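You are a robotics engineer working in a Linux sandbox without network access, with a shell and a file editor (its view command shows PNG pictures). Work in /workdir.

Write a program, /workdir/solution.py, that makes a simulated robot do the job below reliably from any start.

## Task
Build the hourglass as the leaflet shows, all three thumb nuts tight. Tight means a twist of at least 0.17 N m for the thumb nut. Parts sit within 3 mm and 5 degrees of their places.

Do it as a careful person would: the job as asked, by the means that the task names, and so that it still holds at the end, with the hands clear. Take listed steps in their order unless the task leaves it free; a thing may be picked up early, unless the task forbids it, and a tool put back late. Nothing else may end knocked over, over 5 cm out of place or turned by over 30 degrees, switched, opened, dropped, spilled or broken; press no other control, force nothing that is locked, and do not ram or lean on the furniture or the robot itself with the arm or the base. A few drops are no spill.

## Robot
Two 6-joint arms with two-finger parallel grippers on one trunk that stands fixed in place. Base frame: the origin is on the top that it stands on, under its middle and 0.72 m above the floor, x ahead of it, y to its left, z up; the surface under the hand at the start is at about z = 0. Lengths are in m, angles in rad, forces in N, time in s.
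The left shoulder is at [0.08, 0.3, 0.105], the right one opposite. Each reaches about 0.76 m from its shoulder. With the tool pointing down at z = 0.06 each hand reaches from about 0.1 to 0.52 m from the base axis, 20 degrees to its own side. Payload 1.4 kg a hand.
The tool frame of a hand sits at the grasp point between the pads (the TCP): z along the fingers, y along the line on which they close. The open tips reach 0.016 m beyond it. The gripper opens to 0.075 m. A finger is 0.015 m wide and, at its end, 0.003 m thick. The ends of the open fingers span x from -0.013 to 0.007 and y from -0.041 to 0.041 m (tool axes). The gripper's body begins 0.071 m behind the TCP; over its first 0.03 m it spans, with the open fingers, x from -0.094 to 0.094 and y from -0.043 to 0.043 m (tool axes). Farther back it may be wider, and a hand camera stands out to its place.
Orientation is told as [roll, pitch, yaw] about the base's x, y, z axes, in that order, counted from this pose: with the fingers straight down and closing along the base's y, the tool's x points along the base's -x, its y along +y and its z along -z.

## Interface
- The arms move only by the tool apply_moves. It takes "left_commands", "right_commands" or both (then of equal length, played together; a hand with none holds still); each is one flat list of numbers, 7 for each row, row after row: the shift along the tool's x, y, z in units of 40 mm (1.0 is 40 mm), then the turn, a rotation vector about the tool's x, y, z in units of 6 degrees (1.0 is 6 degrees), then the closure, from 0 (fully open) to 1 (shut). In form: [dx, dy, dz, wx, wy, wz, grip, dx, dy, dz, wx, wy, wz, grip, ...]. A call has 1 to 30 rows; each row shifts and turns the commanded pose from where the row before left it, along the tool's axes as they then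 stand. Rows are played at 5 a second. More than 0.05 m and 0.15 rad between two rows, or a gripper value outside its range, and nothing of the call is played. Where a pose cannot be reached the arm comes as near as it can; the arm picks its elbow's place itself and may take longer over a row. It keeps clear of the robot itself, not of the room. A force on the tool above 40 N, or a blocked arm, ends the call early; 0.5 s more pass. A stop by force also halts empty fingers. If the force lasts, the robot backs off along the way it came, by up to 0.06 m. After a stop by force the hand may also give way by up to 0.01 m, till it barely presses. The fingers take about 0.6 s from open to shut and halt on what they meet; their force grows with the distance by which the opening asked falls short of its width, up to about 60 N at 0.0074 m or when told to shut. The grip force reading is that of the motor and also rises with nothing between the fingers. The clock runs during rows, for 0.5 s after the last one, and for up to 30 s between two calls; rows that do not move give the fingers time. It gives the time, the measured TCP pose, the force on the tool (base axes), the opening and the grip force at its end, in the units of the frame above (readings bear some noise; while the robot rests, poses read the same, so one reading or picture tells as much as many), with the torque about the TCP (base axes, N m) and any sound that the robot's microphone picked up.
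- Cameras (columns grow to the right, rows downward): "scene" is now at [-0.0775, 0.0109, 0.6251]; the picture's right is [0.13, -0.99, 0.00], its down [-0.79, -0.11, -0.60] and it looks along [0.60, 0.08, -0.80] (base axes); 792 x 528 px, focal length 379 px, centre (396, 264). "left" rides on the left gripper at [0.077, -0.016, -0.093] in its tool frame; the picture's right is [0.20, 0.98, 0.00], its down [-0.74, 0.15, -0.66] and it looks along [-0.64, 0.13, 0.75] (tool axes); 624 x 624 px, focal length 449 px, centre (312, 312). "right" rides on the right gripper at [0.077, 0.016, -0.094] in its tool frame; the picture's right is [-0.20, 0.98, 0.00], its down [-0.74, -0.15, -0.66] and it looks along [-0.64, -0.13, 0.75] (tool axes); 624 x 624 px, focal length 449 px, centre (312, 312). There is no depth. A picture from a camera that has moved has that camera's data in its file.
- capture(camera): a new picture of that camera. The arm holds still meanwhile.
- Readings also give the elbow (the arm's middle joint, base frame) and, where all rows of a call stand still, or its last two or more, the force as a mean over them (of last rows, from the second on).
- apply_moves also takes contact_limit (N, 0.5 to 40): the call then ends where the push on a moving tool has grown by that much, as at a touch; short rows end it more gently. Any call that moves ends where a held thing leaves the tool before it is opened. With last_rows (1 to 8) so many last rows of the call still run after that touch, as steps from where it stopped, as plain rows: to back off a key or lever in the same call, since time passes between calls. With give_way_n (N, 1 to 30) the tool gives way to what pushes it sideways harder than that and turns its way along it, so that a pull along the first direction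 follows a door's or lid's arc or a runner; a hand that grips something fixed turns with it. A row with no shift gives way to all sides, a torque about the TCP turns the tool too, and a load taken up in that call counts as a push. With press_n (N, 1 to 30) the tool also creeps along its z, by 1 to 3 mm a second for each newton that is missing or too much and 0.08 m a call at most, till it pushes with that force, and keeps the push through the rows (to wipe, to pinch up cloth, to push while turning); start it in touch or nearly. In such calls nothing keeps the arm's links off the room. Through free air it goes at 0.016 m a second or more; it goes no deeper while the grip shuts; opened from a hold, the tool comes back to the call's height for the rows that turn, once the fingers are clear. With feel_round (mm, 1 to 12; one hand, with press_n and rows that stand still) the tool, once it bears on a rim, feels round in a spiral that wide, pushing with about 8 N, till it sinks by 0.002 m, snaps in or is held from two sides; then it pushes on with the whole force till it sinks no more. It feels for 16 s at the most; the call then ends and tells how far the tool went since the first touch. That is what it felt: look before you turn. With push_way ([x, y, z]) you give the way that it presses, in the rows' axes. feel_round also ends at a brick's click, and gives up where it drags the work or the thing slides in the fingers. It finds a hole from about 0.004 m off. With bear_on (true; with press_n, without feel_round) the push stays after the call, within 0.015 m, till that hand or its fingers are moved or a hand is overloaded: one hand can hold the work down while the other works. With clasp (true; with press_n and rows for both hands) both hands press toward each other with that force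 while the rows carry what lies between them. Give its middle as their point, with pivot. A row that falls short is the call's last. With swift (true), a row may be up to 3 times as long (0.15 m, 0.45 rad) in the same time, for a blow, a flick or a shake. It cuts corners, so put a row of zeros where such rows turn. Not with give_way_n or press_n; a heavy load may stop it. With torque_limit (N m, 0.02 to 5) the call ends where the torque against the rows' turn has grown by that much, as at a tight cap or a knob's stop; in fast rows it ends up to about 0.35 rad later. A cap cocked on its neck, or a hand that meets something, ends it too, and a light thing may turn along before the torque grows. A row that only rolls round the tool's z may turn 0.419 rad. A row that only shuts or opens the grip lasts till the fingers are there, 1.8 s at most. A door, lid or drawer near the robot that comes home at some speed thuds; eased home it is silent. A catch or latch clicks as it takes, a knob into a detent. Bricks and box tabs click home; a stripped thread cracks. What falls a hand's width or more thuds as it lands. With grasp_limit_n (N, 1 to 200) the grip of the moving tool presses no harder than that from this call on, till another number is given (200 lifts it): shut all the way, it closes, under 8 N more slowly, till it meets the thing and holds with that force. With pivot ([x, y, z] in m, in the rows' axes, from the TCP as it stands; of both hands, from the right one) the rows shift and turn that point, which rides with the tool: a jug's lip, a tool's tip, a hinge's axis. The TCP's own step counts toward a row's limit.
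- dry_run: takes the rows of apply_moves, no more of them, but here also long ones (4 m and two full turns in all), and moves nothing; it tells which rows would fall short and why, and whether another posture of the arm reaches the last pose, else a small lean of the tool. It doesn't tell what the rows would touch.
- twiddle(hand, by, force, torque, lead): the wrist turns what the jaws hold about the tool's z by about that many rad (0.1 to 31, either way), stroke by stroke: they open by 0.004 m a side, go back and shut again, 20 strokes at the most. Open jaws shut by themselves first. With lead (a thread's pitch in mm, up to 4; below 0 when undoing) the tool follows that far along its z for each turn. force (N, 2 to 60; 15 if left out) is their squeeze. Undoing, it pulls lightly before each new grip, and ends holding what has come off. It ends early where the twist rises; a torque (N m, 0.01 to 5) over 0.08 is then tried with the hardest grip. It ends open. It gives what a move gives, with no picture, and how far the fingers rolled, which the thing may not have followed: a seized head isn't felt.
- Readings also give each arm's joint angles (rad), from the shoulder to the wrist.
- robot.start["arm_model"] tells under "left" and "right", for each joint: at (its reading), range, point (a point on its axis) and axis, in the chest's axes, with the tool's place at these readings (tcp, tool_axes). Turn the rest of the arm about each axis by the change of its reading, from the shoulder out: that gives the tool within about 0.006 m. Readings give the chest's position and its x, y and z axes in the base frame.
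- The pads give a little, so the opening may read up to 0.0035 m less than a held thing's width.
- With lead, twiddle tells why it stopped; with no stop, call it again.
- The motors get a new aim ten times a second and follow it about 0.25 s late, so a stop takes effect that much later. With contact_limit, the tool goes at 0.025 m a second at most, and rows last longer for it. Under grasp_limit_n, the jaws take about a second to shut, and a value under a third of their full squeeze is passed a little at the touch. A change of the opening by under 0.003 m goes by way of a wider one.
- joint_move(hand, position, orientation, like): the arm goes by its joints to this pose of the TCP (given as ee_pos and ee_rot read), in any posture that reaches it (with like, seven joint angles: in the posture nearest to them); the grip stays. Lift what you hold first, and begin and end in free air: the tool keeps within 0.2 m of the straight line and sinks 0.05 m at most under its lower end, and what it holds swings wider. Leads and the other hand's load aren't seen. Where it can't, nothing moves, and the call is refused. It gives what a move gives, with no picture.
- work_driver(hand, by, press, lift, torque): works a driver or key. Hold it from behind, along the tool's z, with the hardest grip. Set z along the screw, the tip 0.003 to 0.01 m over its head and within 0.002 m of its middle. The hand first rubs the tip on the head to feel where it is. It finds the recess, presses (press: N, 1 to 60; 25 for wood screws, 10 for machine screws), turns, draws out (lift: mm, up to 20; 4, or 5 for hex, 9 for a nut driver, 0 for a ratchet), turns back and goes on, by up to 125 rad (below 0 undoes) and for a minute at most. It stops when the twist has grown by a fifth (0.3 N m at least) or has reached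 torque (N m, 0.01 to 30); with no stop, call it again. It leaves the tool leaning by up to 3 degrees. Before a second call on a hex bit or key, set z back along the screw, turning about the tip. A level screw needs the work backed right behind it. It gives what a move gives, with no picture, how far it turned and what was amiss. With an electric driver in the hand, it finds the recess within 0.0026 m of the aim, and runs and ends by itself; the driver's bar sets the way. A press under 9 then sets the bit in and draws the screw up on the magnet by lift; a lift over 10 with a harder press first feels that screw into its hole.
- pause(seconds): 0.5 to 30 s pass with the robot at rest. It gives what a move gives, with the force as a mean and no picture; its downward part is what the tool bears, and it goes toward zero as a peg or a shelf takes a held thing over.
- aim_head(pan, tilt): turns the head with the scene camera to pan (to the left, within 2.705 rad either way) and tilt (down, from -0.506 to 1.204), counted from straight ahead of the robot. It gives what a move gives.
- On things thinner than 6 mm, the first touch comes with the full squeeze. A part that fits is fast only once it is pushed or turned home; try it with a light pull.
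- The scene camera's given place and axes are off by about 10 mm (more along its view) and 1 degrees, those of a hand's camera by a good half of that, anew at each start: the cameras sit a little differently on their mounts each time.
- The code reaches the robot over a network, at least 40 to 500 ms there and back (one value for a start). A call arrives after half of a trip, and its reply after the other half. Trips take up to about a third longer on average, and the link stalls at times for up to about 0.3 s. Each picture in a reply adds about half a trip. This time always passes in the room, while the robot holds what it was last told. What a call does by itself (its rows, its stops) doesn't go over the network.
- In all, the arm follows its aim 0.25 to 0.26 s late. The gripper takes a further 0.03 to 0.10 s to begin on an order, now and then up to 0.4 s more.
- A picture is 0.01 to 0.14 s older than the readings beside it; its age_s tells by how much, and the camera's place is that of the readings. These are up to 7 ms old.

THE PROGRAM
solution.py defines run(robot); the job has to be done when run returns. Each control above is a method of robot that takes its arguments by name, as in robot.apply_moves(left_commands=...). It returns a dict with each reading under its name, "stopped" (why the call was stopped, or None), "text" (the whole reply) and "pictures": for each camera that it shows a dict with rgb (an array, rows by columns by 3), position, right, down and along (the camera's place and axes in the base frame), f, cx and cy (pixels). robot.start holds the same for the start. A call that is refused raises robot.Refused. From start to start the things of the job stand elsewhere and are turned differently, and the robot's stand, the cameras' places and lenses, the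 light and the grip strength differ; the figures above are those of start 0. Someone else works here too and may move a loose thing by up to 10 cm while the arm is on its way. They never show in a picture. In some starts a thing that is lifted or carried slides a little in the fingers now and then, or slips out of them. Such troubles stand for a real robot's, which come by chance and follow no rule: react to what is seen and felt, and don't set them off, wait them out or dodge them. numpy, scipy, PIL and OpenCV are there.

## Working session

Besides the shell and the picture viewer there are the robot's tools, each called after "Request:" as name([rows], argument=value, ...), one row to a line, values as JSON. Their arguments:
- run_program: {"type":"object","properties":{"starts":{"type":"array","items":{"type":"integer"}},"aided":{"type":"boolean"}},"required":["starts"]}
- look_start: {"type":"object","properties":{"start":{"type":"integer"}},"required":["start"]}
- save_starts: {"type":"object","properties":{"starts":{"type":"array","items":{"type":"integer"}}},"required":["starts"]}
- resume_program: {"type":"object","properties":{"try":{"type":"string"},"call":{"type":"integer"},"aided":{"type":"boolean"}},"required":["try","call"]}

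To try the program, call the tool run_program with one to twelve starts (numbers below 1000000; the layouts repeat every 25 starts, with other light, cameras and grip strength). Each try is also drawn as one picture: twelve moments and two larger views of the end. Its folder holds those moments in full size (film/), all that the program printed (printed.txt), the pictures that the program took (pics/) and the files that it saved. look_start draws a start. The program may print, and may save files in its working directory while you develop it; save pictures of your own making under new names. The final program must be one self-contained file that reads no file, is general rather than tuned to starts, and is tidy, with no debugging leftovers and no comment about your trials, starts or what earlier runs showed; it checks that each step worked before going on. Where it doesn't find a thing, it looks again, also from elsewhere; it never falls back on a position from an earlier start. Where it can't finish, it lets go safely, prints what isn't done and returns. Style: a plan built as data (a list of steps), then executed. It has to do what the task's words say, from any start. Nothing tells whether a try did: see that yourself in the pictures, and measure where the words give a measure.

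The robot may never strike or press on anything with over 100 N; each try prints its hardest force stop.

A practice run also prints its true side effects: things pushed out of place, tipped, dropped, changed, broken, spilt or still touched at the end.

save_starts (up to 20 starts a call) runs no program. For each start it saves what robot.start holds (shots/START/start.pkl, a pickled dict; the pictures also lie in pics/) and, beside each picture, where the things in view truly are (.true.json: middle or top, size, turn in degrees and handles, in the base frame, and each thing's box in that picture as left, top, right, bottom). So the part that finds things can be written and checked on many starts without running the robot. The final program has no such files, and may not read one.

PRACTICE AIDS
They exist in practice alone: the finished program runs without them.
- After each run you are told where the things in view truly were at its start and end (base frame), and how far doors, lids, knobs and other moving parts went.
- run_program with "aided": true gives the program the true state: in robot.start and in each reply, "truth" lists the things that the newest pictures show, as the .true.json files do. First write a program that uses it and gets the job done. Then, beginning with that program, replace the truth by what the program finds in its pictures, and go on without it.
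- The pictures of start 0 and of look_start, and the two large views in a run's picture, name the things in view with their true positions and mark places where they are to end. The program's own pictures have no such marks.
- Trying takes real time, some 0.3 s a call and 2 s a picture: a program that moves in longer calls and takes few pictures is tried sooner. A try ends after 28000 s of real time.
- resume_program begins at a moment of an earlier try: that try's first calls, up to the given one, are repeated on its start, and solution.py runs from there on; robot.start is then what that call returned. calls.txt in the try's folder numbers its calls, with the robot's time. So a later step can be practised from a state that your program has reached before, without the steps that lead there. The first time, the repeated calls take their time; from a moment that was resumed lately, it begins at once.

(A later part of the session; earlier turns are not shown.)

```bash
cd /workdir; cat src/85_grasp* src/90_scout*
```

```text
# ------------------------------------------------------------------ grasps

SPINS = np.arange(0, 360, 10) * DEG
HOVER = 60 * MM
REGRASP = 6.0   # the cost of setting a part down and taking it again
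HAND_AXES = np.array([hand_axes(azimuth * DEG, tilt * DEG) @ turn(Z, roll * DEG)
                      for azimuth in range(0, 360, 15) for tilt in (12, 22, 32, 45, 60)
                      for roll in range(0, 360, 20)])
SHUT_FINGERS = np.array([[x, y * thickness, z] for y in (-1, 1) for back in (0, 1)
                         for z, least, thickness in np.linspace((16, -7, 3), (-12, -28, 7), 12)
                         for x in [least if back else 7]]) * MM


@dataclass
class Grip:
    """A way to hold a part: the tool's pose in the part's frame, and the jaws' settings."""
    tool: np.ndarray
    width: float
    opening: float
    force: float
    penalty: float
    fits: bool = True   # whether it may serve to fit the part, not just to move it about


def pinches(width, opening, force, tilts, tip_heights, asides=(0,)):
    """Grips across an upright part, with the fingertips down to some heights (mm, degrees)."""
    grips = []
    for tilt, (rank, height), aside in itertools.product(tilts, enumerate(tip_heights), asides):
        tool = hand_axes(0, tilt * DEG)
        tool[:3, 3] = -tool[:3, :3] @ PAD + [0, aside * MM, 0]
        tool[2, 3] += height * MM - carry(tool, FINGERTIPS[1].corners)[:, 2].min()
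        grips.append(Grip(tool, width * MM, opening * MM, force,
                          0.3 * rank + abs(tilt - 27) / 60))
    return grips


def clasps(width, opening, force, tilts, height, short, fits=True):
    """Grips for a lying part, at a height on its axis, with the pads so far short of the axis."""
    return [Grip(shift(z=height * MM) @ hand_axes(0, tilt * DEG) @ shift(*-PAD - short * MM * UP),
                 width * MM, opening * MM, force, 1.5, fits) for tilt in tilts]


GRIPS = {
    CORK: pinches(40, 58, 10, (-30, -22, -15, 0, 12, 20, 27, 34, 40, 45), (2.5,)),
    BULB: (pinches(24, 46, 18, (20, 27, 35, 45, 60, 75), (142,))
           + clasps(56, 75, 25, (30, 45, 60, 75, 90, 105, 120, -45, -60, -75, -90), 123, -3, False)
           + clasps(56, 75, 25, (75, 90, 105, 120, 135, -60, -75, -90), 29, -3, False)),
    COLLAR: (pinches(19.6, 40, 20, (-15, 0, 12, 20, 27, 34, 42, 55, 65), (13,))
             + clasps(19.6, 40, 20, (40, 60, 75, 90, 105, 125), 15, 3)),
    COLUMN: (pinches(16, 38, 15, (20, 27, 35, 45, 60, 75), (55, 75, 95))
             + clasps(16, 38, 15, (45, 60, 75, 90, 105, 125), 70, 4)),
    TOP: pinches(53, 72, 45, (12, 17, 22, 27, 33), (3,), (41.5, -41.5)),
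    NUT: (pinches(24, 44, 15, (-15, 0, 12, 17, 22, 27, 33, 45, 55), (2,))
          + clasps(24, 44, 15, (40, 60, 75, 90, 110, -135), 9, 1)),
}
STROKE_GRIPS = pinches(24, 40, 20, (12, 17, 22, 27, 33, 45), (3,))


@dataclass
class Seat:
    """Where a part belongs on the foot, and the ways by which it can be brought there."""
    shape: Shape
    pose: np.ndarray
    ways: list              # each a list of shifts from the seat, ending with none
    entry: float            # the height above the seat at which it must be in line
    slides: bool = False    # whether it may slide down the last stretch by itself
    mate: Shape = None      # the loose part, fitted before, that it must be in line with


@dataclass
class Approach:
    """Postures that lead the hand to a part or a seat."""
    cost: float
    postures: np.ndarray = None
    spin: float = 0.0
    way: np.ndarray = None


@dataclass
class Pick:
    """Which arm takes which part, and how."""
    cost: float
    arm: Arm = None
    part: Thing = None
    grip: Grip = None
    approach: Approach = None


def cheapest(options):
    return min(options, key=lambda option: option.cost)


def stations(corners, step=20 * MM):
    """Points along a broken line."""
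    corners = np.array(corners, float)
    return np.vstack([corners[0]] + [np.linspace(a, b, int(norm(b - a) / step) + 2)[1:]
                                     for a, b in zip(corners, corners[1:])])


def posture_costs(room, tools):
    """Postures for tool poses, and a cost that is infinite where they can't be taken."""
    joints, spare = room.arm.solve(tools)
    usable = spare > 0.035
    clear = np.zeros(spare.shape)
    if usable.any():
        clear[usable] = room.clearance(joints[usable])
    costs = 8 * np.exp(-np.maximum(clear, 0) / (5 * MM)) + 3 * np.exp(-abs(spare) / 0.1)
    return joints, np.where(usable & (clear > 0.5 * MM), costs, np.inf)


def pick_approaches(world, arm, part, grip):
    """For each spin about the part's axis, the way down to this grip."""
    spins = SPINS
    if abs(part.pose[2, 2]) < 0.9:
        spins = heading(part.pose[2]) + np.r_[0, 20, -20, 180, 160, 200] * DEG
    grasps = part.pose @ turn(Z, spins) @ grip.tool
    summit = max(carry(part.pose, solid.corners)[:, 2].max() for solid in part.shape.solids)
    hover = max(HOVER, summit - grasps[0, 2, 3] + 35 * MM)
    room = Room(world, arm, grip.opening, touched=[part])
    joints, costs = posture_costs(room, shift(z=np.linspace(hover, 0, 5)) @ grasps[:, None])
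    costs = costs.max(1) + 6 * abs(grasps[:, 2, 1]) + grip.penalty
    return [Approach(*entry) for entry in zip(costs, joints, spins)]


def seat_approaches(world, arm, part, in_hand, gap, seat, spins=SPINS):
    """For each spin about the seat's axis, the best way to bring a held part there."""
    room = Room(world, arm, gap, (part, in_hand), grazed=world.assembly())
    best = [Approach(np.inf)] * len(spins)
    for rank, way in enumerate(seat.ways):
        way = stations(way, 12 * MM if seat.slides else 20 * MM)
        poses = shift(*way.T) @ (seat.pose @ turn(Z, spins))[:, None]
        joints, costs = posture_costs(room, world.foot.pose @ poses @ inverse(in_hand))
        costs = np.maximum.accumulate(costs, 1) + 0.2 * (rank > 0)
        may_stop = way[:, 2] < seat.entry - 15 * MM if seat.slides else norm(way) < 1e-9
        costs = np.where(may_stop, costs + way[:, 2] / (25 * MM), np.inf)
        for i, end in enumerate(costs.argmin(1)):
            if costs[i, end] < best[i].cost:
                best[i] = Approach(costs[i, end], joints[i, :end + 1], spins[i], way[:end + 1])
    return best


def seat_spins(shape):
    return np.arange(3) * 120 * DEG if shape is TOP else SPINS


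def fitting_costs(world, arm, part, grip, seat):
    """For each spin about the seat's axis, how hard it is to fit a part held by this grip."""
    if not grip.fits:
        return np.full(len(SPINS), np.inf)
    landings = seat_approaches(world, arm, part, inverse(grip.tool), grip.width + 8 * MM, seat)
    return np.array([landing.cost for landing in landings])


class Places:
    """Free places on the table, where a part can be set down to be taken in another way."""

    def __init__(self, world, part):
        self.world, self.part, shape = world, part, part.shape
        bench = Solid([[x + aside, y - aside, z] for x, y, _ in world.bench + [world.foot.middle]
                       for z in (-1, 1) for aside in (-0.02, 0.02)])
        spots = np.array(list(itertools.product(np.arange(0, 0.6, 0.02),
                                                np.arange(-0.7, 0.7, 0.02), [0])))
        reach = np.min([norm(spots - arm.base) for arm in world.arms.values()], 0)
        spots = spots[(bench.distance(spots) < 0.02) & (reach > 0.2) & (reach < 0.5)]
        balls = np.vstack([HEAD_POLE] + [balls_of(thing.shape, thing.pose)
                                         for thing in world.found() if thing is not part])
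        room = (norm(spots[:, None, :2] - balls[:, :2]) - balls[:, 3]).min(1) - shape.radius
        chosen = []
        for i in np.argsort(-room):
            if room[i] > 25 * MM and (norm(spots[chosen] - spots[i]) > 0.07).all():
                chosen.append(i)
        rests = [np.eye(4)]
        if shape not in (CORK, TOP):
            rests += [shift(z=shape.radius) @ turn(Z, yaw) @ turn(Y, np.pi / 2)
                      @ shift(z=-shape.height / 2) for yaw in np.arange(0, 360, 30) * DEG]
        places = list(itertools.product(chosen[:16], rests))
        self.poses = np.reshape([shift(*spots[i]) @ rest @ turn(Z, SPINS[::2])
                                 for i, rest in places], (-1, len(SPINS) // 2, 4, 4))
        self.penalties = np.array([3 * np.exp(-room[i] / 0.05) + lean(rest) for i, rest in places])

    def reaching(self, arm, in_hand, gap):
        """For each place and spin, the cost of holding the part there."""
        room = Room(self.world, arm, gap, (self.part, in_hand), touched=[self.part])
        tools = self.poses @ inverse(in_hand)
        level = abs(tools[..., 2, 1]) < 0.25
        costs = np.full(level.shape, np.inf)
        costs[level] = posture_costs(room, shift(z=[0, HOVER]) @ tools[level][:, None])[1].max(1)
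        return costs + self.penalties[:, None]

    def onward(self, seat):
        """What it costs to get the part to the seat from each (arm, grip), and from each place."""
        holds = list(itertools.product(self.world.arms.values(), GRIPS[seat.shape]))
        table = np.array([self.reaching(arm, inverse(grip.tool), grip.opening).min(1) + grip.penalty
                          for arm, grip in holds])
        from_holds = direct = np.array([fitting_costs(self.world, arm, self.part, grip, seat).min()
                                        for arm, grip in holds])
        for _ in range(3):
            from_places = (table + from_holds[:, None]).min(0) + REGRASP
            from_holds = np.minimum(direct, (table + from_places).min(1, initial=np.inf))
        return from_holds, from_places


def choose_pick(world, parts, seat, by_table=False):
    """The pick that serves best for both taking and fitting, maybe by way of the table."""
    best = Pick(np.inf)
    onward = Places(world, parts[0]).onward(seat)[0] if by_table else None
    for i, (arm, grip) in enumerate(itertools.product(world.arms.values(), GRIPS[seat.shape])):
        picks = [(part, pick) for part in parts if norm(part.middle - arm.base) < 0.8
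                 and (grip.fits or by_table)
                 for pick in pick_approaches(world, arm, part, grip) if pick.cost < best.cost]
        if not picks:
            continue
        costs = onward[[i]] if by_table else fitting_costs(world, arm, picks[0][0], grip, seat)
        for part, pick in picks:
            fitting = costs
            if seat.shape is TOP and not by_table:
                fitting = costs[abs(wrap(SPINS - pick.spin, 120 * DEG)) < 5 * DEG]
            best = cheapest([best, Pick(pick.cost + fitting.min(), arm, part, grip, pick)])
    return best


def pushes(world, arm, ring, start, goal):
    """The best way for the shut fingertips to push a ring over the foot.

    Gives the cost, and the tool's pose when it touches the ring at the start.
    """
    way = unit((goal - start) * [1, 1, 0])
    tips = carry(HAND_AXES, SHUT_FINGERS)
    heights = tips[..., 2] - tips[..., 2].min(1, keepdims=True)
    ahead = tips @ way
    low = np.where(heights < 7.5 * MM, ahead, -1)
    weights = np.exp((low - low.max(1, keepdims=True)) / (0.7 * MM))[..., None]
    front = (weights * tips).sum(1) / weights.sum(1)
    tools = HAND_AXES.copy()
    tools[:, :3, 3] = start - CORK.radius * way - front
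    tools[:, 2, 3] = FOOT_HEIGHT + 2 * MM - tips[..., 2].min(1)
    tools = tools[np.where(heights < 14 * MM, ahead, -1).max(1) < low.max(1) + MM]
    steps = np.outer([-8 * MM, norm((goal - start)[:2])], way)
    joints, costs = posture_costs(Room(world, arm, 0.0, touched=[ring], grazed=[world.foot]),
                                  shift(*steps.T) @ tools[:, None])
    costs = costs.max(1) - 2 * np.exp(-norm((joints[:, 0] - arm.joints) * LEVERS) / 0.05)
    return costs.min(), tools[costs.argmin()]


def choose_stroke(world, nut):
    """The arm, the grip and the spins, from first to last, that turn a nut farthest clockwise."""
    best, most = None, 15 * DEG
    for arm, grip in itertools.product(world.arms.values(), STROKE_GRIPS):
        room = Room(world, arm, grip.opening, touched=[nut], grazed=[world.top])
        spins = heading(nut.middle - arm.base) + np.arange(90, -91, -5) * DEG
        tools = shift(*nut.pose[:3, 3]) @ turn(Z, spins) @ grip.tool
        costs = posture_costs(room, shift(z=np.array([0, 12 * MM])) @ tools[:, None])[1]
        free = costs.max(1) < 4.5
        for fits, run in itertools.groupby(range(len(spins)), free.item):
            run = spins[list(run)]
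            if fits and run[0] - run[-1] - 4 * grip.penalty ** 2 > most:
                best, most = (arm, grip, run), run[0] - run[-1] - 4 * grip.penalty ** 2
    if best is None:
        raise Trouble("the hand has no room to turn the thumb nut")
    return best


def from_above(shape, x, y, z, entry, slides=False, mate=None):
    """A seat that is reached straight down from over the rods."""
    way = [(0, 0, ROD_TOP + 14 * MM - z), (0, 0, 0)]
    return Seat(shape, shift(x, y, z), [way], entry, slides, mate)


def between_rods(shape, entry, mate=None):
    """A seat in the foot's recess, reached from above or through a gap between the rods."""
    seat = from_above(shape, 0, 0, RECESS_FLOOR, entry, mate=mate)
    low = entry + 14 * MM
    seat.ways += [[(*-2 * rod, low), (0, 0, low), (0, 0, 0)] for rod in RODS]
    return seat


def in_gap(rod):
    """A place for a cork ring on the foot, in the gap opposite a rod."""
    ways = [[(*-out * rod, up * MM), (0, 0, 12 * MM), (0, 0, 0)]
            for out, up in ((0.6, 30), (0.8, 14), (0, 55))]
    return Seat(CORK, shift(*-1.08 * rod, FOOT_HEIGHT), ways, 0.0)


def on_rod(shape, rod, z):
    return from_above(shape, *RODS[rod], z, ROD_TOP - z, shape is not NUT)
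# ---------------------------------------------------------------- scouting

CLEAR_RAYS = unit(np.array([[0, -0.28, 1], [0, -0.52, 1], [-0.4, -0.45, 1], [0.4, -0.45, 1]]))
SEARCH_ORDER = (FOOT, TOP, LEAFLET, COLUMN, BOARD, BULB, CORK, COLLAR, NUT)
PARKED = np.array([0.0, -0.15, 1.3, 1.45, 0.0, 0.0])
TABLE_SPOTS = np.array(list(itertools.product(np.arange(-0.05, 0.85, 0.05),
                                              np.arange(-0.9, 0.9, 0.05), [0.01])))


class Scout:
    """Brings the cameras to where they can see what is needed."""

    def __init__(self, world, movers):
        self.world, self.movers = world, movers
        self.parked, self.calibrated = set(), set()
        self.hopes = np.ones(len(TABLE_SPOTS))   # that something there has been overlooked

    def lift_hands(self):
        self.world.take_in("scene", self.world.robot.start["pictures"]["scene"])
        self.comb(SEARCH_ORDER[:3])
        for mover in self.movers.values():
            mover.rise()

    def survey(self):
        """Finds the parts, first with the head's camera and then from nearer by."""
        world = self.world
        self.sweep_head(SEARCH_ORDER[:6], (0.7, -0.7))
        for mover in self.movers.values():
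            self.park(mover)
        self.sweep_head(SEARCH_ORDER, (-0.55, 0.1, 0.7))
        if not world.foot.found:
            self.search(FOOT)
        mover = self.nearest(world.foot.middle)
        self.ready(mover)
        for thing in world.found():
            if thing.found and not thing.seen_near and thing.shape not in SCENERY:
                if norm(thing.middle - mover.arm.base) < 0.75:
                    self.view(mover, thing.middle, 0.3, thing)
                    self.comb(SEARCH_ORDER)

    def nearest(self, point):
        """The arm for looking at a point; one that is at work is preferred."""
        return min(self.movers.values(), key=lambda mover: norm(point - mover.arm.base)
                   + 0.1 * (mover in self.parked) - 0.15 * (mover in self.calibrated))

    def make_way(self, mover):
        for other in self.movers.values():
            if other is not mover:
                self.park(other)
        self.parked.discard(mover)

    def ready(self, mover):
        """Clears the other arm away, and learns this one's errors if they are not known."""
        self.make_way(mover)
        eyes = []
        for views in range(8 * (mover not in self.calibrated)):
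            self.view(mover, self.world.foot.middle, 0.3, self.world.foot, eyes)
            self.comb(SEARCH_ORDER)
            if views >= 2 and mover.arm.knows_tips and self.world.sees(self.world.foot):
                self.calibrated.add(mover)
                break
            if not self.world.foot.found:
                break
        if mover not in self.calibrated:
            raise Trouble("the hand's camera doesn't make out the foot")

    def park(self, mover):
        """Folds an arm up and turns it aside."""
        if mover in self.parked:
            return
        postures = np.tile(PARKED, (14, 1))
        postures[:, 0] = mover.arm.sign * np.arange(14) * 0.11
        clear = mover.room().clearance(postures)
        mover.travel(postures[(clear + 10 * MM * abs(postures[:, 0])).argmax()])
        self.parked.add(mover)

    def glance(self, point):
        """Looks at a point with the head's camera."""
        way = point - self.world.head.pose[:3, 3]
        self.world.robot.aim_head(pan=float(heading(way)),
                                  tilt=float(min(np.arctan2(-way[2], norm(way[:2])), 1.2)))
        self.world.look("scene")

    def sweep_head(self, shapes, pans):
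        for pan in pans:
            self.world.robot.aim_head(pan=pan, tilt=0.9)
            self.world.look("scene")
            self.comb(shapes)

    def comb(self, shapes, fallen=(), around=None):
        """Forgets what is not where it was, and searches the last picture for these shapes."""
        world = self.world
        for thing in world.found():
            built_on = thing is world.foot and world.bulb.fitted
            if thing.parent is world.base and not built_on:
                if thing.misses > min(thing.sightings - 1, 1) or world.is_double(thing):
                    world.forget(thing)
        for shape in shapes:
            columns = [thing.middle for thing in world.loose(COLUMN)]
            if shape is not BOARD:
                world.discover(shape, around=around)
            elif columns:
                world.discover(shape, around=np.median(columns, 0))
            if shape in fallen or shape is BULB and world.pictures > 3:
                world.discover(shape, True, around)
        spots = carry(inverse(world.camera.pose), TABLE_SPOTS)
        seen = world.matcher(None).visible(spots)
        self.hopes[seen] *= np.clip(1.3 * norm(spots[seen]) - 0.25, 0.15, 0.9)

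    def view(self, mover, point, distance, thing=None, eyes=None):
        """Looks at a point with a hand's camera, from elsewhere than the eyes listed."""
        arm, eyes = mover.arm, [] if eyes is None else eyes
        axes, spots, sizes = np.indices((len(HAND_AXES), len(CLEAR_RAYS), 3)).reshape(3, -1)
        cameras, scales = (HAND_AXES @ arm.camera.local)[axes], 1.3 ** sizes
        rays = dot(cameras[:, :3, :3], CLEAR_RAYS[spots, None])
        cameras[:, :3, 3] = point - rays * distance * scales[:, None]
        tools = cameras @ inverse(arm.camera.local)
        postures, spare = arm.solve(tools)
        costs = (6 * scales + 2 * norm((postures - arm.joints) * LEVERS) + 2 * (spots > 0)
                 + 8 * (rays[:, 2] + 0.75) ** 2 + 100 * np.maximum(0.2 - tools[:, 2, 3], 0) ** 1.5
                 + 10 * np.maximum(abs(postures[:, 0]) - 1.2, 0)
                 + np.where((spare > 0.08) & (tools[:, 2, 3] > 0.12), 0, np.inf))
        for eye in eyes:
            costs += 9 * np.exp(-norm(rays - unit(point - eye)) / 0.4)
        best = costs.argsort()[:250]
        best = best[np.isfinite(costs[best])]
        gap = None if arm.knows_tips else FULL_GAP
        clear = mover.room(gap).clearance(postures[best]) if len(best) else np.zeros(1)
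        if clear.max() > 8 * MM:
            wanted = 20 * MM if mover in self.calibrated else 45 * MM
            costs = costs[best] + 1000 * np.maximum(wanted - clear, 0) + 100 * (clear <= 8 * MM)
            for other in self.world.found():
                for solid in other.shape.solids if other is not thing else ():
                    local = carry(inverse(other.pose), np.vstack([point, cameras[best, :3, 3]]))
                    costs += 4 * solid.crosses(local[0], local[1:], 8 * MM)
            self.make_way(mover)
            with contextlib.suppress(Barred):
                mover.travel(postures[best[costs.argmin()]], gap)
        self.world.look(arm.side)
        eyes.append(arm.camera.pose[:3, 3])

    def search(self, shape, around=None):
        """Looks where it is most likely to be, until one more thing of this shape is found."""
        world = self.world
        missing = sum(not thing.found for thing in world.all_of(shape))
        self.hopes = np.maximum(self.hopes / self.hopes[world.in_reach(TABLE_SPOTS)].max(), 0.02)
        if around is not None:
            self.hopes += 10 * np.exp(-(norm(TABLE_SPOTS[:, :2] - around[:2]) / 0.12) ** 2)
        eyes = []
        for eye in 3 * ["hand"] * world.foot.found + 3 * ["head"] + 9 * ["hand"]:
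            spot = self.likeliest_spot(shape)
            if eye == "head":
                for mover in self.movers.values():
                    self.park(mover)
                self.glance(spot)
            else:
                self.view(self.nearest(spot), spot, 0.33, eyes=eyes)
            self.hopes[norm(TABLE_SPOTS - spot) < 0.1] *= 0.5
            self.comb(SEARCH_ORDER, fallen=[shape])
            if sum(not thing.found for thing in world.all_of(shape)) < missing:
                return
        raise Trouble(f"a {shape.name} is nowhere to be seen")

    def likeliest_spot(self, shape):
        world = self.world
        middle = np.mean(world.bench, 0) if world.bench else np.array([0.35, 0, 0])
        odds = (self.hopes * world.in_reach(TABLE_SPOTS, spread_of(shape))
                * np.exp(-(norm(TABLE_SPOTS - middle) / 0.3) ** 2))
        nearness = np.exp(-(norm(TABLE_SPOTS - TABLE_SPOTS[:, None]) / 0.1) ** 2)
        return TABLE_SPOTS[(nearness @ odds).argmax()]
```

```bash
cd /workdir; cat src/92_skills* src/95_plan*
```

```text
# ------------------------------------------------------------------ skills

LINE_UP_GAP = 4 * MM
SECOND_TRIES = np.array([0, 0, 1, -1, 2, -2, 0.5, -0.5, 3, -3]) * MM   # along the camera's view
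TIGHT = 0.22   # N m, more than it takes to turn a loose nut


class Builder:
    """The skills that the steps of the plan call on."""

    def __init__(self, robot):
        self.world = World(robot)
        self.movers = {side: Mover(self.world, arm) for side, arm in self.world.arms.items()}
        self.scout = Scout(self.world, self.movers)
        self.grip = None

    def holder(self):
        return next((mover for mover in self.movers.values() if mover.arm.held), None)

    def lift_hands(self, _):
        self.scout.lift_hands()

    def survey(self, _):
        self.scout.survey()

    # Taking hold

    def fetch(self, seat):
        """Ends with a part in a hand, held so that it can be fitted; gives that hand's mover."""
        for _ in range(5):
            mover = self.holder() or self.pick_up(seat)
            if self.grip.fits and np.isfinite(self.landing(mover, seat).cost):
                return mover
            places = Places(self.world, mover.arm.held)
            self.set_down(mover, places, places.onward(seat)[1])
        raise Trouble(f"the {seat.shape.name} can't be brought into a grip that serves")

    def spare_parts(self, shape):
        """The parts to choose from; one that lies amiss on the foot comes before all others."""
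        world = self.world
        if not world.loose(shape):
            self.scout.search(shape)
        return [part for part in world.loose(shape) if part.parent is world.foot] or world.loose(shape)

    def pick_up(self, seat):
        world, parts = self.world, self.spare_parts(seat.shape)
        pick = choose_pick(world, parts, seat)
        if np.isinf(pick.cost):
            pick = choose_pick(world, parts, seat, by_table=True)
        if np.isinf(pick.cost):
            place, eyes = parts[0].middle, []
            for _ in range(2):
                self.scout.view(self.scout.nearest(place), place, 0.25, parts[0], eyes)
                self.scout.comb(SEARCH_ORDER)
            raise Trouble(f"no {seat.shape.name} can be taken as it lies")
        mover = self.movers[pick.arm.side]
        self.scout.ready(mover)
        if not pick.part.found:
            raise Trouble(f"the {seat.shape.name} was not where it had been seen")
        self.take(mover, pick.part, pick.grip, pick.approach)
        return mover

    def take(self, mover, part, grip, approach):
        world, arm = self.world, mover.arm
        mover.travel(approach.postures[0], grip.opening)
        tool = turn(Z, approach.spin) @ grip.tool
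        for height in (18 * MM, 0.0):
            self.sight(mover, part)
            room = Room(world, arm, grip.opening, touched=[part])
            way = shift(z=np.linspace(height + 20 * MM, 0, 4)) @ part.pose @ tool
            postures, spare = arm.solve(way)
            if (spare.min() < 0 or room.clearance(postures).min() < -2 * MM
                    or norm((way[0, :3, 3] - arm.pose[:3, 3])[:2]) > 15 * MM):
                raise Trouble(f"the {part.shape.name} lies otherwise than it seemed")
            goal = shift(z=height) @ part.pose @ tool
            mover.glide(shift(z=1.5 * MM) @ goal, GENTLE if height else SLOW)
            mover.settle(goal, goal[:3, 3], tolerance(2.5, 2 + height / 4, 5, 8))
        world.look(arm.side, [part])
        goal = part.pose @ tool
        mover.settle(goal, goal[:3, 3], tolerance(1.6, 1.2, 4, 6))
        mover.shut(grip.force)
        if abs(arm.gap - grip.width) > 5 * MM:
            mover.open_to(grip.opening)
            part.loosen(3 * part.leeway())
            raise Trouble(f"the fingers did not close on the {part.shape.name}")
        lift = 40 * MM
        if part.parent is world.foot and part.shape in (COLLAR, COLUMN, TOP):
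            lift = ROD_TOP + 12 * MM - part.local[2, 3]
        self.note_hold(arm, part, inverse(tool))
        self.grip = grip
        mover.glide(shift(z=lift) @ arm.pose, GENTLE / 2)
        self.check_hold(mover)

    @staticmethod
    def note_hold(arm, part, meant):
        """The jaws have centred the part between them and squared it to their pads."""
        part.attach(arm)
        part.loosen(part.leeway() * [0.5, 12, 0.5, 4, 0.7, 4])
        square = np.r_[0, 0, 0, unit(cross(part.local[:3, 2], np.eye(3)[Y]))]
        centred = twist_about(PAD - part.local[:3, 3])[Y]
        part.measure(arm, meant, np.outer(square, square) / DEG ** 2
                     + np.outer(centred, centred) / (0.5 * MM) ** 2)
        arm.held = part

    def sight(self, mover, part):
        """Makes sure with the hand's camera that a loose part is still there."""
        world = self.world
        world.look(mover.arm.side)
        if not world.sees(part):
            place = part.middle
            world.forget(part)
            self.scout.comb([part.shape], [part.shape], around=place)
            if not part.found:
                mover.withdraw()
                self.scout.search(part.shape, place)
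            raise Trouble(f"the {part.shape.name} was not where it had been seen")

    def has_slipped(self, arm):
        return arm.held and arm.gap < self.grip.width / 2 + 2 * MM

    def check_hold(self, mover, others=None):
        """Makes sure that the part is still in the fingers, and sees how it sits in them."""
        arm, part = mover.arm, mover.arm.held
        if self.has_slipped(arm):
            raise Trouble(f"the {part.shape.name} has slipped out of the fingers")
        part.loosen(0.1 * part.leeway())
        self.world.look(arm.side, others and [*others, part])

    def set_down(self, mover, places, onward=0.0):
        """Puts the held part on the table, at the place from which it is best to go on."""
        world, arm, part = self.world, mover.arm, mover.arm.held
        costs = places.reaching(arm, part.local, self.grip.opening) + np.reshape(onward, (-1, 1))
        if np.isinf(costs.min(initial=np.inf)):
            raise Trouble(f"there is no place to set the {part.shape.name} down")
        place = places.poses[np.unravel_index(costs.argmin(), costs.shape)]
        mover.travel(arm.solve(shift(z=HOVER) @ place @ inverse(part.local))[0])
        for height in (10 * MM, 0.0):
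            self.check_hold(mover)
            goal = shift(z=height) @ place @ inverse(part.local)
            mover.glide(shift(z=2 * MM) @ goal, GENTLE / 2)
            mover.settle(goal, place[:3, 3], tolerance(6, 1 + height / 4, 2, 20))
        mover.open_to(self.grip.opening)
        arm.held = None
        place[:2, 3] = part.pose[:2, 3]
        part.put(world.base, place, doubt(4, 0.3, 0.3, 6))
        mover.withdraw()
        self.sight(mover, part)

    # Putting in place

    def place_of(self, seat):
        """The seat's pose, in line with the part that it mates with."""
        pose = self.world.foot.pose @ seat.pose
        for mate in self.world.assembly():
            if mate.shape is seat.mate:
                pose[:2, 3] = (mate.pose @ shift(z=mate.shape.height))[:2, 3]
        return pose

    def landing(self, mover, seat):
        arm, part = mover.arm, mover.arm.held
        return cheapest(seat_approaches(self.world, arm, part, part.local, arm.gap + 8 * MM, seat,
                                        seat_spins(part.shape)))

    def bring(self, mover, seat):
        """Carries the held part to the seat and lowers it there."""
        world, part = self.world, mover.arm.held
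        approach, foot_was = self.landing(mover, seat), world.foot.pose
        mover.travel(approach.postures[0])
        self.check_hold(mover)
        if not world.sees(world.foot):
            self.scout.glance(world.foot.middle)
        if world.foot.misses or norm((world.foot.pose - foot_was)[:3, 3]) > 8 * MM:
            self.scout.comb([FOOT])
            raise Trouble("the foot is not where it had been seen")

        def tools(way):
            shifts = shift(*world.foot.pose[:3, :3] @ np.reshape(way, (-1, 3)).T)
            return shifts @ self.place_of(seat) @ turn(Z, approach.spin) @ inverse(part.local)

        over = seat.entry + LINE_UP_GAP
        before = approach.way[approach.way[:, 2] > over + 3 * MM]
        mover.glide(tools(np.vstack([before, UP * (over + MM)])), GENTLE / 2)
        if seat.entry:
            self.enter(mover, seat, approach.spin)
        end = approach.way[-1] + UP * MM
        if self.height_over(part, seat) > end[2] + 1.5 * MM and seat.shape is not NUT:
            mover.glide(tools(end), GENTLE / 2, free=False)

    def height_over(self, part, seat):
        return (part.pose - self.place_of(seat))[2, 3]

    def enter(self, mover, seat, spin):
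        """Lines the part up over its rod or hole and dips it, until it goes on."""
        arm, part = mover.arm, mover.arm.held

        def sink(depth, pace):
            """Lowers it by the shoulder alone; gives how far it is below the entry."""
            way = self.height_over(part, seat) - seat.entry + depth
            mover.follow(arm.joints + [[0, way / fall, 0, 0, 0, 0]], pace, free=False)
            return seat.entry - self.height_over(part, seat)

        enough = 3.5 * MM if seat.shape is NUT else 6 * MM
        for aside in SECOND_TRIES:
            fall = self.line_up(mover, seat, spin, aside)
            for depth, least in np.array([(6, 1.0), (10, 3.0), (13, 6.0)]) * MM:
                sunk = sink(depth, SLOW / 2)
                LOG('dip', aside, depth, sunk, mover.lag())
                if sunk > enough:
                    return
                if sunk < least:
                    break
            sink(-LINE_UP_GAP - 2 * MM, SLOW)
        raise Trouble(f"the {part.shape.name} doesn't go on")

    def line_up(self, mover, seat, spin, aside):
        """Puts the part on the arc by which the shoulder alone will lower it into place.

        Gives how far it falls for each radian of the shoulder.
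        """
        world, arm, part = self.world, mover.arm, mover.arm.held
        for tries_left in reversed(range(5)):
            self.check_hold(mover, world.assembly())
            mouth = shift(z=seat.entry) @ self.place_of(seat) @ turn(Z, spin)
            arc = (twist_about(mouth[:3, 3]) @ arm.twists)[:3, 1]
            view = unit((mouth - arm.camera.pose)[:3, 3] * [1, 1, 0])
            goal = shift(*arc / arc[2] * LINE_UP_GAP + aside * view) @ mouth
            along_arc = np.eye(6)
            along_arc[:2, 2] = -arc[:2] / arc[2]
            scale = tolerance(0.4, 2.5, 4, 0.5 if part.shape is TOP else 15) @ along_arc
            if not tries_left or norm(scale @ twist_to(goal, part.pose)) < 1.3:
                return -arc[2]
            if lean(inverse(goal) @ part.pose) > 3 * DEG:
                mover.glide(shift(z=2 * MM) @ goal @ inverse(part.local), SLOW)
            mover.settle(goal @ inverse(part.local), goal[:3, 3], scale)

    def release(self, mover, seat):
        """Lets the part go where it is; it should come to rest on the seat."""
        world, part = self.world, mover.arm.held
        mover.open_to(min(self.grip.width + 12 * MM, self.grip.opening))
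        self.suppose_seated(mover.arm, seat)
        mover.withdraw()
        return part

    def suppose_seated(self, arm, seat):
        """The part has left the hand over the seat."""
        part, foot = arm.held, self.world.foot
        was, arm.held = part.pose_in(foot), None
        rest = turn(Z, heading(was[:3, 0]))
        rest[:3, 3] = *was[:2, 3], NUT_START if seat.shape is NUT else seat.pose[2, 3]
        if seat.shape in (COLLAR, COLUMN, NUT):
            rest[:2, 3] = seat.pose[:2, 3]
        part.put(foot, rest, doubt(1.2, 1.5, 1.2, 1))

    def locate(self, part, seat=None):
        """Looks at a part on the foot; from elsewhere too, unless it is seen on its seat."""
        world, mover = self.world, self.scout.nearest(part.middle)
        eyes, seen = [mover.arm.camera.pose[:3, 3]], False
        world.look(mover.arm.side)
        for tries_left in reversed(range(4)):
            seen |= world.sees(part)
            if seen and (seat is None or self.sits(part, seat)):
                return
            if tries_left:
                self.scout.view(mover, part.middle, 0.2, part, eyes)
        if seen:
            raise Trouble(f"the {part.shape.name} doesn't sit right")
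        place = part.middle
        world.forget(part)
        self.scout.search(part.shape, place)
        raise Trouble(f"the {part.shape.name} has not stayed in its place")

    @staticmethod
    def sits(part, seat):
        off = twist_to(part.local, seat.pose)
        slack = NUT_START - NUT_LEVEL if part.shape is NUT else 0
        return (norm(off[:2]) < 2.5 * MM and -2.5 * MM < off[2] < 2.5 * MM + slack
                and lean(part.local) < 4 * DEG)

    def occupant(self, seat):
        """The part that is thought to be on the seat, if any."""
        return next((part for part in self.world.all_of(seat.shape)
                     if part.found and part.parent is self.world.foot and self.sits(part, seat)), None)

    def fit(self, seat):
        """Fetches a part, puts it on its seat and checks it there."""
        part = self.occupant(seat)
        if part is None:
            mover = self.fetch(seat)
            self.bring(mover, seat)
            part = self.release(mover, seat)
        self.locate(part, seat)
        part.fitted = True
        return part

    # The cork ring in the recess

    def slide_in(self, seat):
        """Sets a cork ring down on the foot and slides it into the recess.

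        The hand is too wide to hold the ring over the recess, between the rods.
        """
        world = self.world
        ring = next((cork for cork in world.loose(CORK) if cork.parent is world.foot), None)
        if ring is None:
            gap = min((in_gap(rod) for rod in RODS), key=self.cost_of_gap)
            mover = self.fetch(gap)
            self.bring(mover, gap)
            ring = self.release(mover, gap)
        for _ in range(8):
            self.locate(ring)
            if self.sits(ring, seat):
                ring.fitted = True
                return
            self.push(ring, self.place_of(seat)[:3, 3])
        raise Trouble("the cork ring doesn't drop into the recess")

    def cost_of_gap(self, gap):
        """How hard it is to set a cork ring down in this gap and to push it on from there."""
        world, mover = self.world, self.holder()
        cost = min(pushes(world, arm, world.foot, self.place_of(gap)[:3, 3], world.foot.middle)[0]
                   for arm in world.arms.values())
        if mover:
            return cost + min(self.landing(mover, gap).cost, 50)
        return cost + min(choose_pick(world, self.spare_parts(CORK), gap).cost, 50)

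    def push(self, ring, goal):
        """Pushes a ring on the foot a stretch toward the goal."""
        world, start = self.world, ring.pose[:3, 3]
        options = {mover: pushes(world, mover.arm, ring, start, goal)
                   for mover in self.movers.values()}
        mover = min(options, key=lambda mover: options[mover][0])
        cost, tool = options[mover]
        if np.isinf(cost):
            raise Trouble("the fingers can't get behind the cork ring")
        self.scout.ready(mover)
        arm, way, left = mover.arm, unit((goal - start) * [1, 1, 0]), norm((goal - start)[:2])
        length = left + 4 * MM if left < 20 * MM else min(left - 12 * MM, 21 * MM)
        behind = shift(*-4 * MM * way) @ tool
        off = twist_to(behind, arm.pose)
        if norm(off[:3]) > 15 * MM or norm(off[3:]) > 0.15:
            mover.withdraw()
            above = shift(*-10 * MM * way + 18 * MM * UP) @ behind
            mover.travel(arm.solve(above)[0], 0.0)
            world.look(arm.side)
        mover.glide(shift(z=MM) @ behind, SLOW)
        mover.settle(behind, behind[:3, 3], tolerance(1.0, 1.0, 4, 4))
        mover.glide(shift(*length * way) @ tool, SLOW / 2)
        moved = np.clip(dot((arm.pose - tool)[:3, 3], way), 0, left)
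        rest = shift(*moved * way) @ ring.pose
        rest[2, 3] = RECESS_FLOOR + 2 * MM if left - moved < 4 * MM else FOOT_HEIGHT
        ring.put(world.foot, inverse(world.foot.pose) @ shift(*rest[:3, 3]),
                 doubt(2.5, 2.5, 4) if left - moved < 8 * MM else doubt(2.5, 0.3, 0.3))
        mover.glide(shift(*-4 * MM * way) @ arm.pose, SLOW)

    # The thumb nuts

    def screw_on(self, seat):
        """Sets a thumb nut on its rod and turns it, stroke by stroke, until it is tight."""
        world, nut = self.world, self.fit(seat)
        arm, grip, spins = choose_stroke(world, nut)
        mover = self.movers[arm.side]
        self.scout.ready(mover)
        above = shift(*nut.pose[:3, 3] + 30 * MM * UP) @ turn(Z, spins) @ grip.tool
        postures, spare = arm.solve(above)
        mover.travel(postures[(spare + 0.1 * spins).argmax()], grip.opening)
        stops = 0
        for _ in range(int(10 * 2 * np.pi / (spins[0] - spins[-1]))):
            stops = stops + 1 if self.stroke(mover, nut, seat, grip, spins) else 0
            if stops >= 2 and nut.local[2, 3] < NUT_LEVEL + 1.5 * MM:
                mover.withdraw()
                return self.locate(nut, seat)
        raise Trouble("the thumb nut doesn't come tight")

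    def stroke(self, mover, nut, seat, grip, spins):
        """Takes a new hold of the nut and turns it; gives whether it has met a tight nut's twist."""
        world, arm = self.world, mover.arm

        def tools(spins, lift=0.0):
            place = (world.foot.pose @ seat.pose)[:2, 3]
            return shift(*place, max(nut.pose[2, 3], NUT_LEVEL) + lift) @ turn(Z, spins) @ grip.tool

        turned = (spins[0] - heading(arm.pose[:3, 1]) + np.pi / 2 + 1) % (2 * np.pi) - 1
        mover.glide(tools(spins[0] - np.linspace(turned, 0, 12)[1:], 4 * MM), FAST)
        nut.loosen(doubt(0.1, 0.4, 0.2))
        world.look(arm.side, [world.foot, world.top, nut])
        mover.glide(tools(spins[0]), SLOW)
        mover.settle(tools(spins[0]), nut.middle, tolerance(1.2, 1.2, 4, 8))
        mover.shut(grip.force)
        try:
            if abs(arm.gap - grip.width) > 4 * MM:
                raise Trouble("the fingers did not close on the thumb nut")
            mover.glide(tools(spins[1:], -0.5 * MM), GENTLE, free=False, torque_limit=TIGHT)
            return False
        except Stopped as stop:
            if "torque" not in str(stop) and "twist" not in str(stop):
                raise
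            return True
        finally:
            LOG('stroke', nut.local[2, 3], np.degrees(wrap(spins[0] - heading(arm.pose[:3, 1]) + np.pi / 2 - 2) + 2), mover.lag(), np.array(mover.reading[arm.side + "_ft_torque"]), np.array(mover.reading[arm.side + "_wrist_force"]), arm.gap)
            mover.open_to(grip.opening)

    # When something has gone wrong

    def recover(self, seat):
        """Gets the hands out of the way, and finds what has slipped from them or been moved."""
        world, lost = self.world, None
        for mover in self.movers.values():
            arm, part = mover.arm, mover.arm.held
            over_seat = part and world.foot.found and norm(
                (part.pose - self.place_of(seat))[:2, 3]) < 4 * MM
            if self.has_slipped(arm) and over_seat:
                self.suppose_seated(arm, seat)
            elif self.has_slipped(arm):
                arm.held, lost = None, (part.shape, part.middle)
                world.forget(part)
            elif over_seat and self.height_over(part, seat) < seat.entry + 10 * MM:
                rise = seat.entry + 12 * MM - self.height_over(part, seat)
                mover.glide(shift(z=rise) @ arm.pose, SLOW, free=False)
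            if mover not in self.scout.parked:
                mover.withdraw()
        if lost:
            self.scout.search(*lost)
        if self.scout.calibrated and not world.foot.found:
            self.scout.search(FOOT)

    def let_go(self):
        """Sets down what is held and folds the arms away."""
        mover = self.holder()
        if mover:
            with contextlib.suppress(Trouble):
                self.set_down(mover, Places(self.world, mover.arm.held))
        for mover in self.movers.values():
            with contextlib.suppress(Trouble):
                self.scout.park(mover)
# -------------------------------------------------------------------- plan

TRIES = 6


@dataclass
class Step:
    title: str
    skill: object
    seat: Seat = None


def for_each_rod(title, skill, shape, level):
    return [Step(f"{title} {rod + 1}", skill, on_rod(shape, rod, level)) for rod in range(3)]


PLAN = [
    Step("lift the hands clear", Builder.lift_hands),
    Step("find the parts", Builder.survey),
    Step("lay a cork ring in the foot's recess", Builder.slide_in, between_rods(CORK, 5 * MM)),
    Step("stand the bulb in the ring", Builder.fit, between_rods(BULB, CORK.height, mate=CORK)),
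    Step("put the other cork ring on the bulb", Builder.fit,
         from_above(CORK, 0, 0, UPPER_RING_LEVEL, 10 * MM, mate=BULB)),
    *for_each_rod("put a collar on rod", Builder.fit, COLLAR, FOOT_HEIGHT),
    *for_each_rod("put a column on rod", Builder.fit, COLUMN, COLUMN_LEVEL),
    Step("put the marble top on", Builder.fit,
         from_above(TOP, 0, 0, TOP_LEVEL, ROD_TOP - TOP_LEVEL)),
    *for_each_rod("screw a thumb nut tight on rod", Builder.screw_on, NUT, NUT_LEVEL),
]


def attempt(builder, step):
    """Does the step, again after a trouble; raises the last trouble if no try works."""
    for tries_left in reversed(range(TRIES)):
        try:
            return step.skill(builder, step.seat)
        except Trouble as trouble:
            if not tries_left:
                raise
            print(f"  {trouble}; trying again")
            with contextlib.suppress(Trouble):
                builder.recover(step.seat)


def run(robot):
    builder, pending = Builder(robot), list(PLAN)
    try:
        while pending:
            attempt(builder, pending[0])
            pending.pop(0)
        print("The hourglass is built.")
    except (Trouble, robot.Refused) as trouble:
        print(f"Stopped: {trouble}. Not done: {'; '.join(step.title for step in pending)}.")
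    builder.let_go()
```

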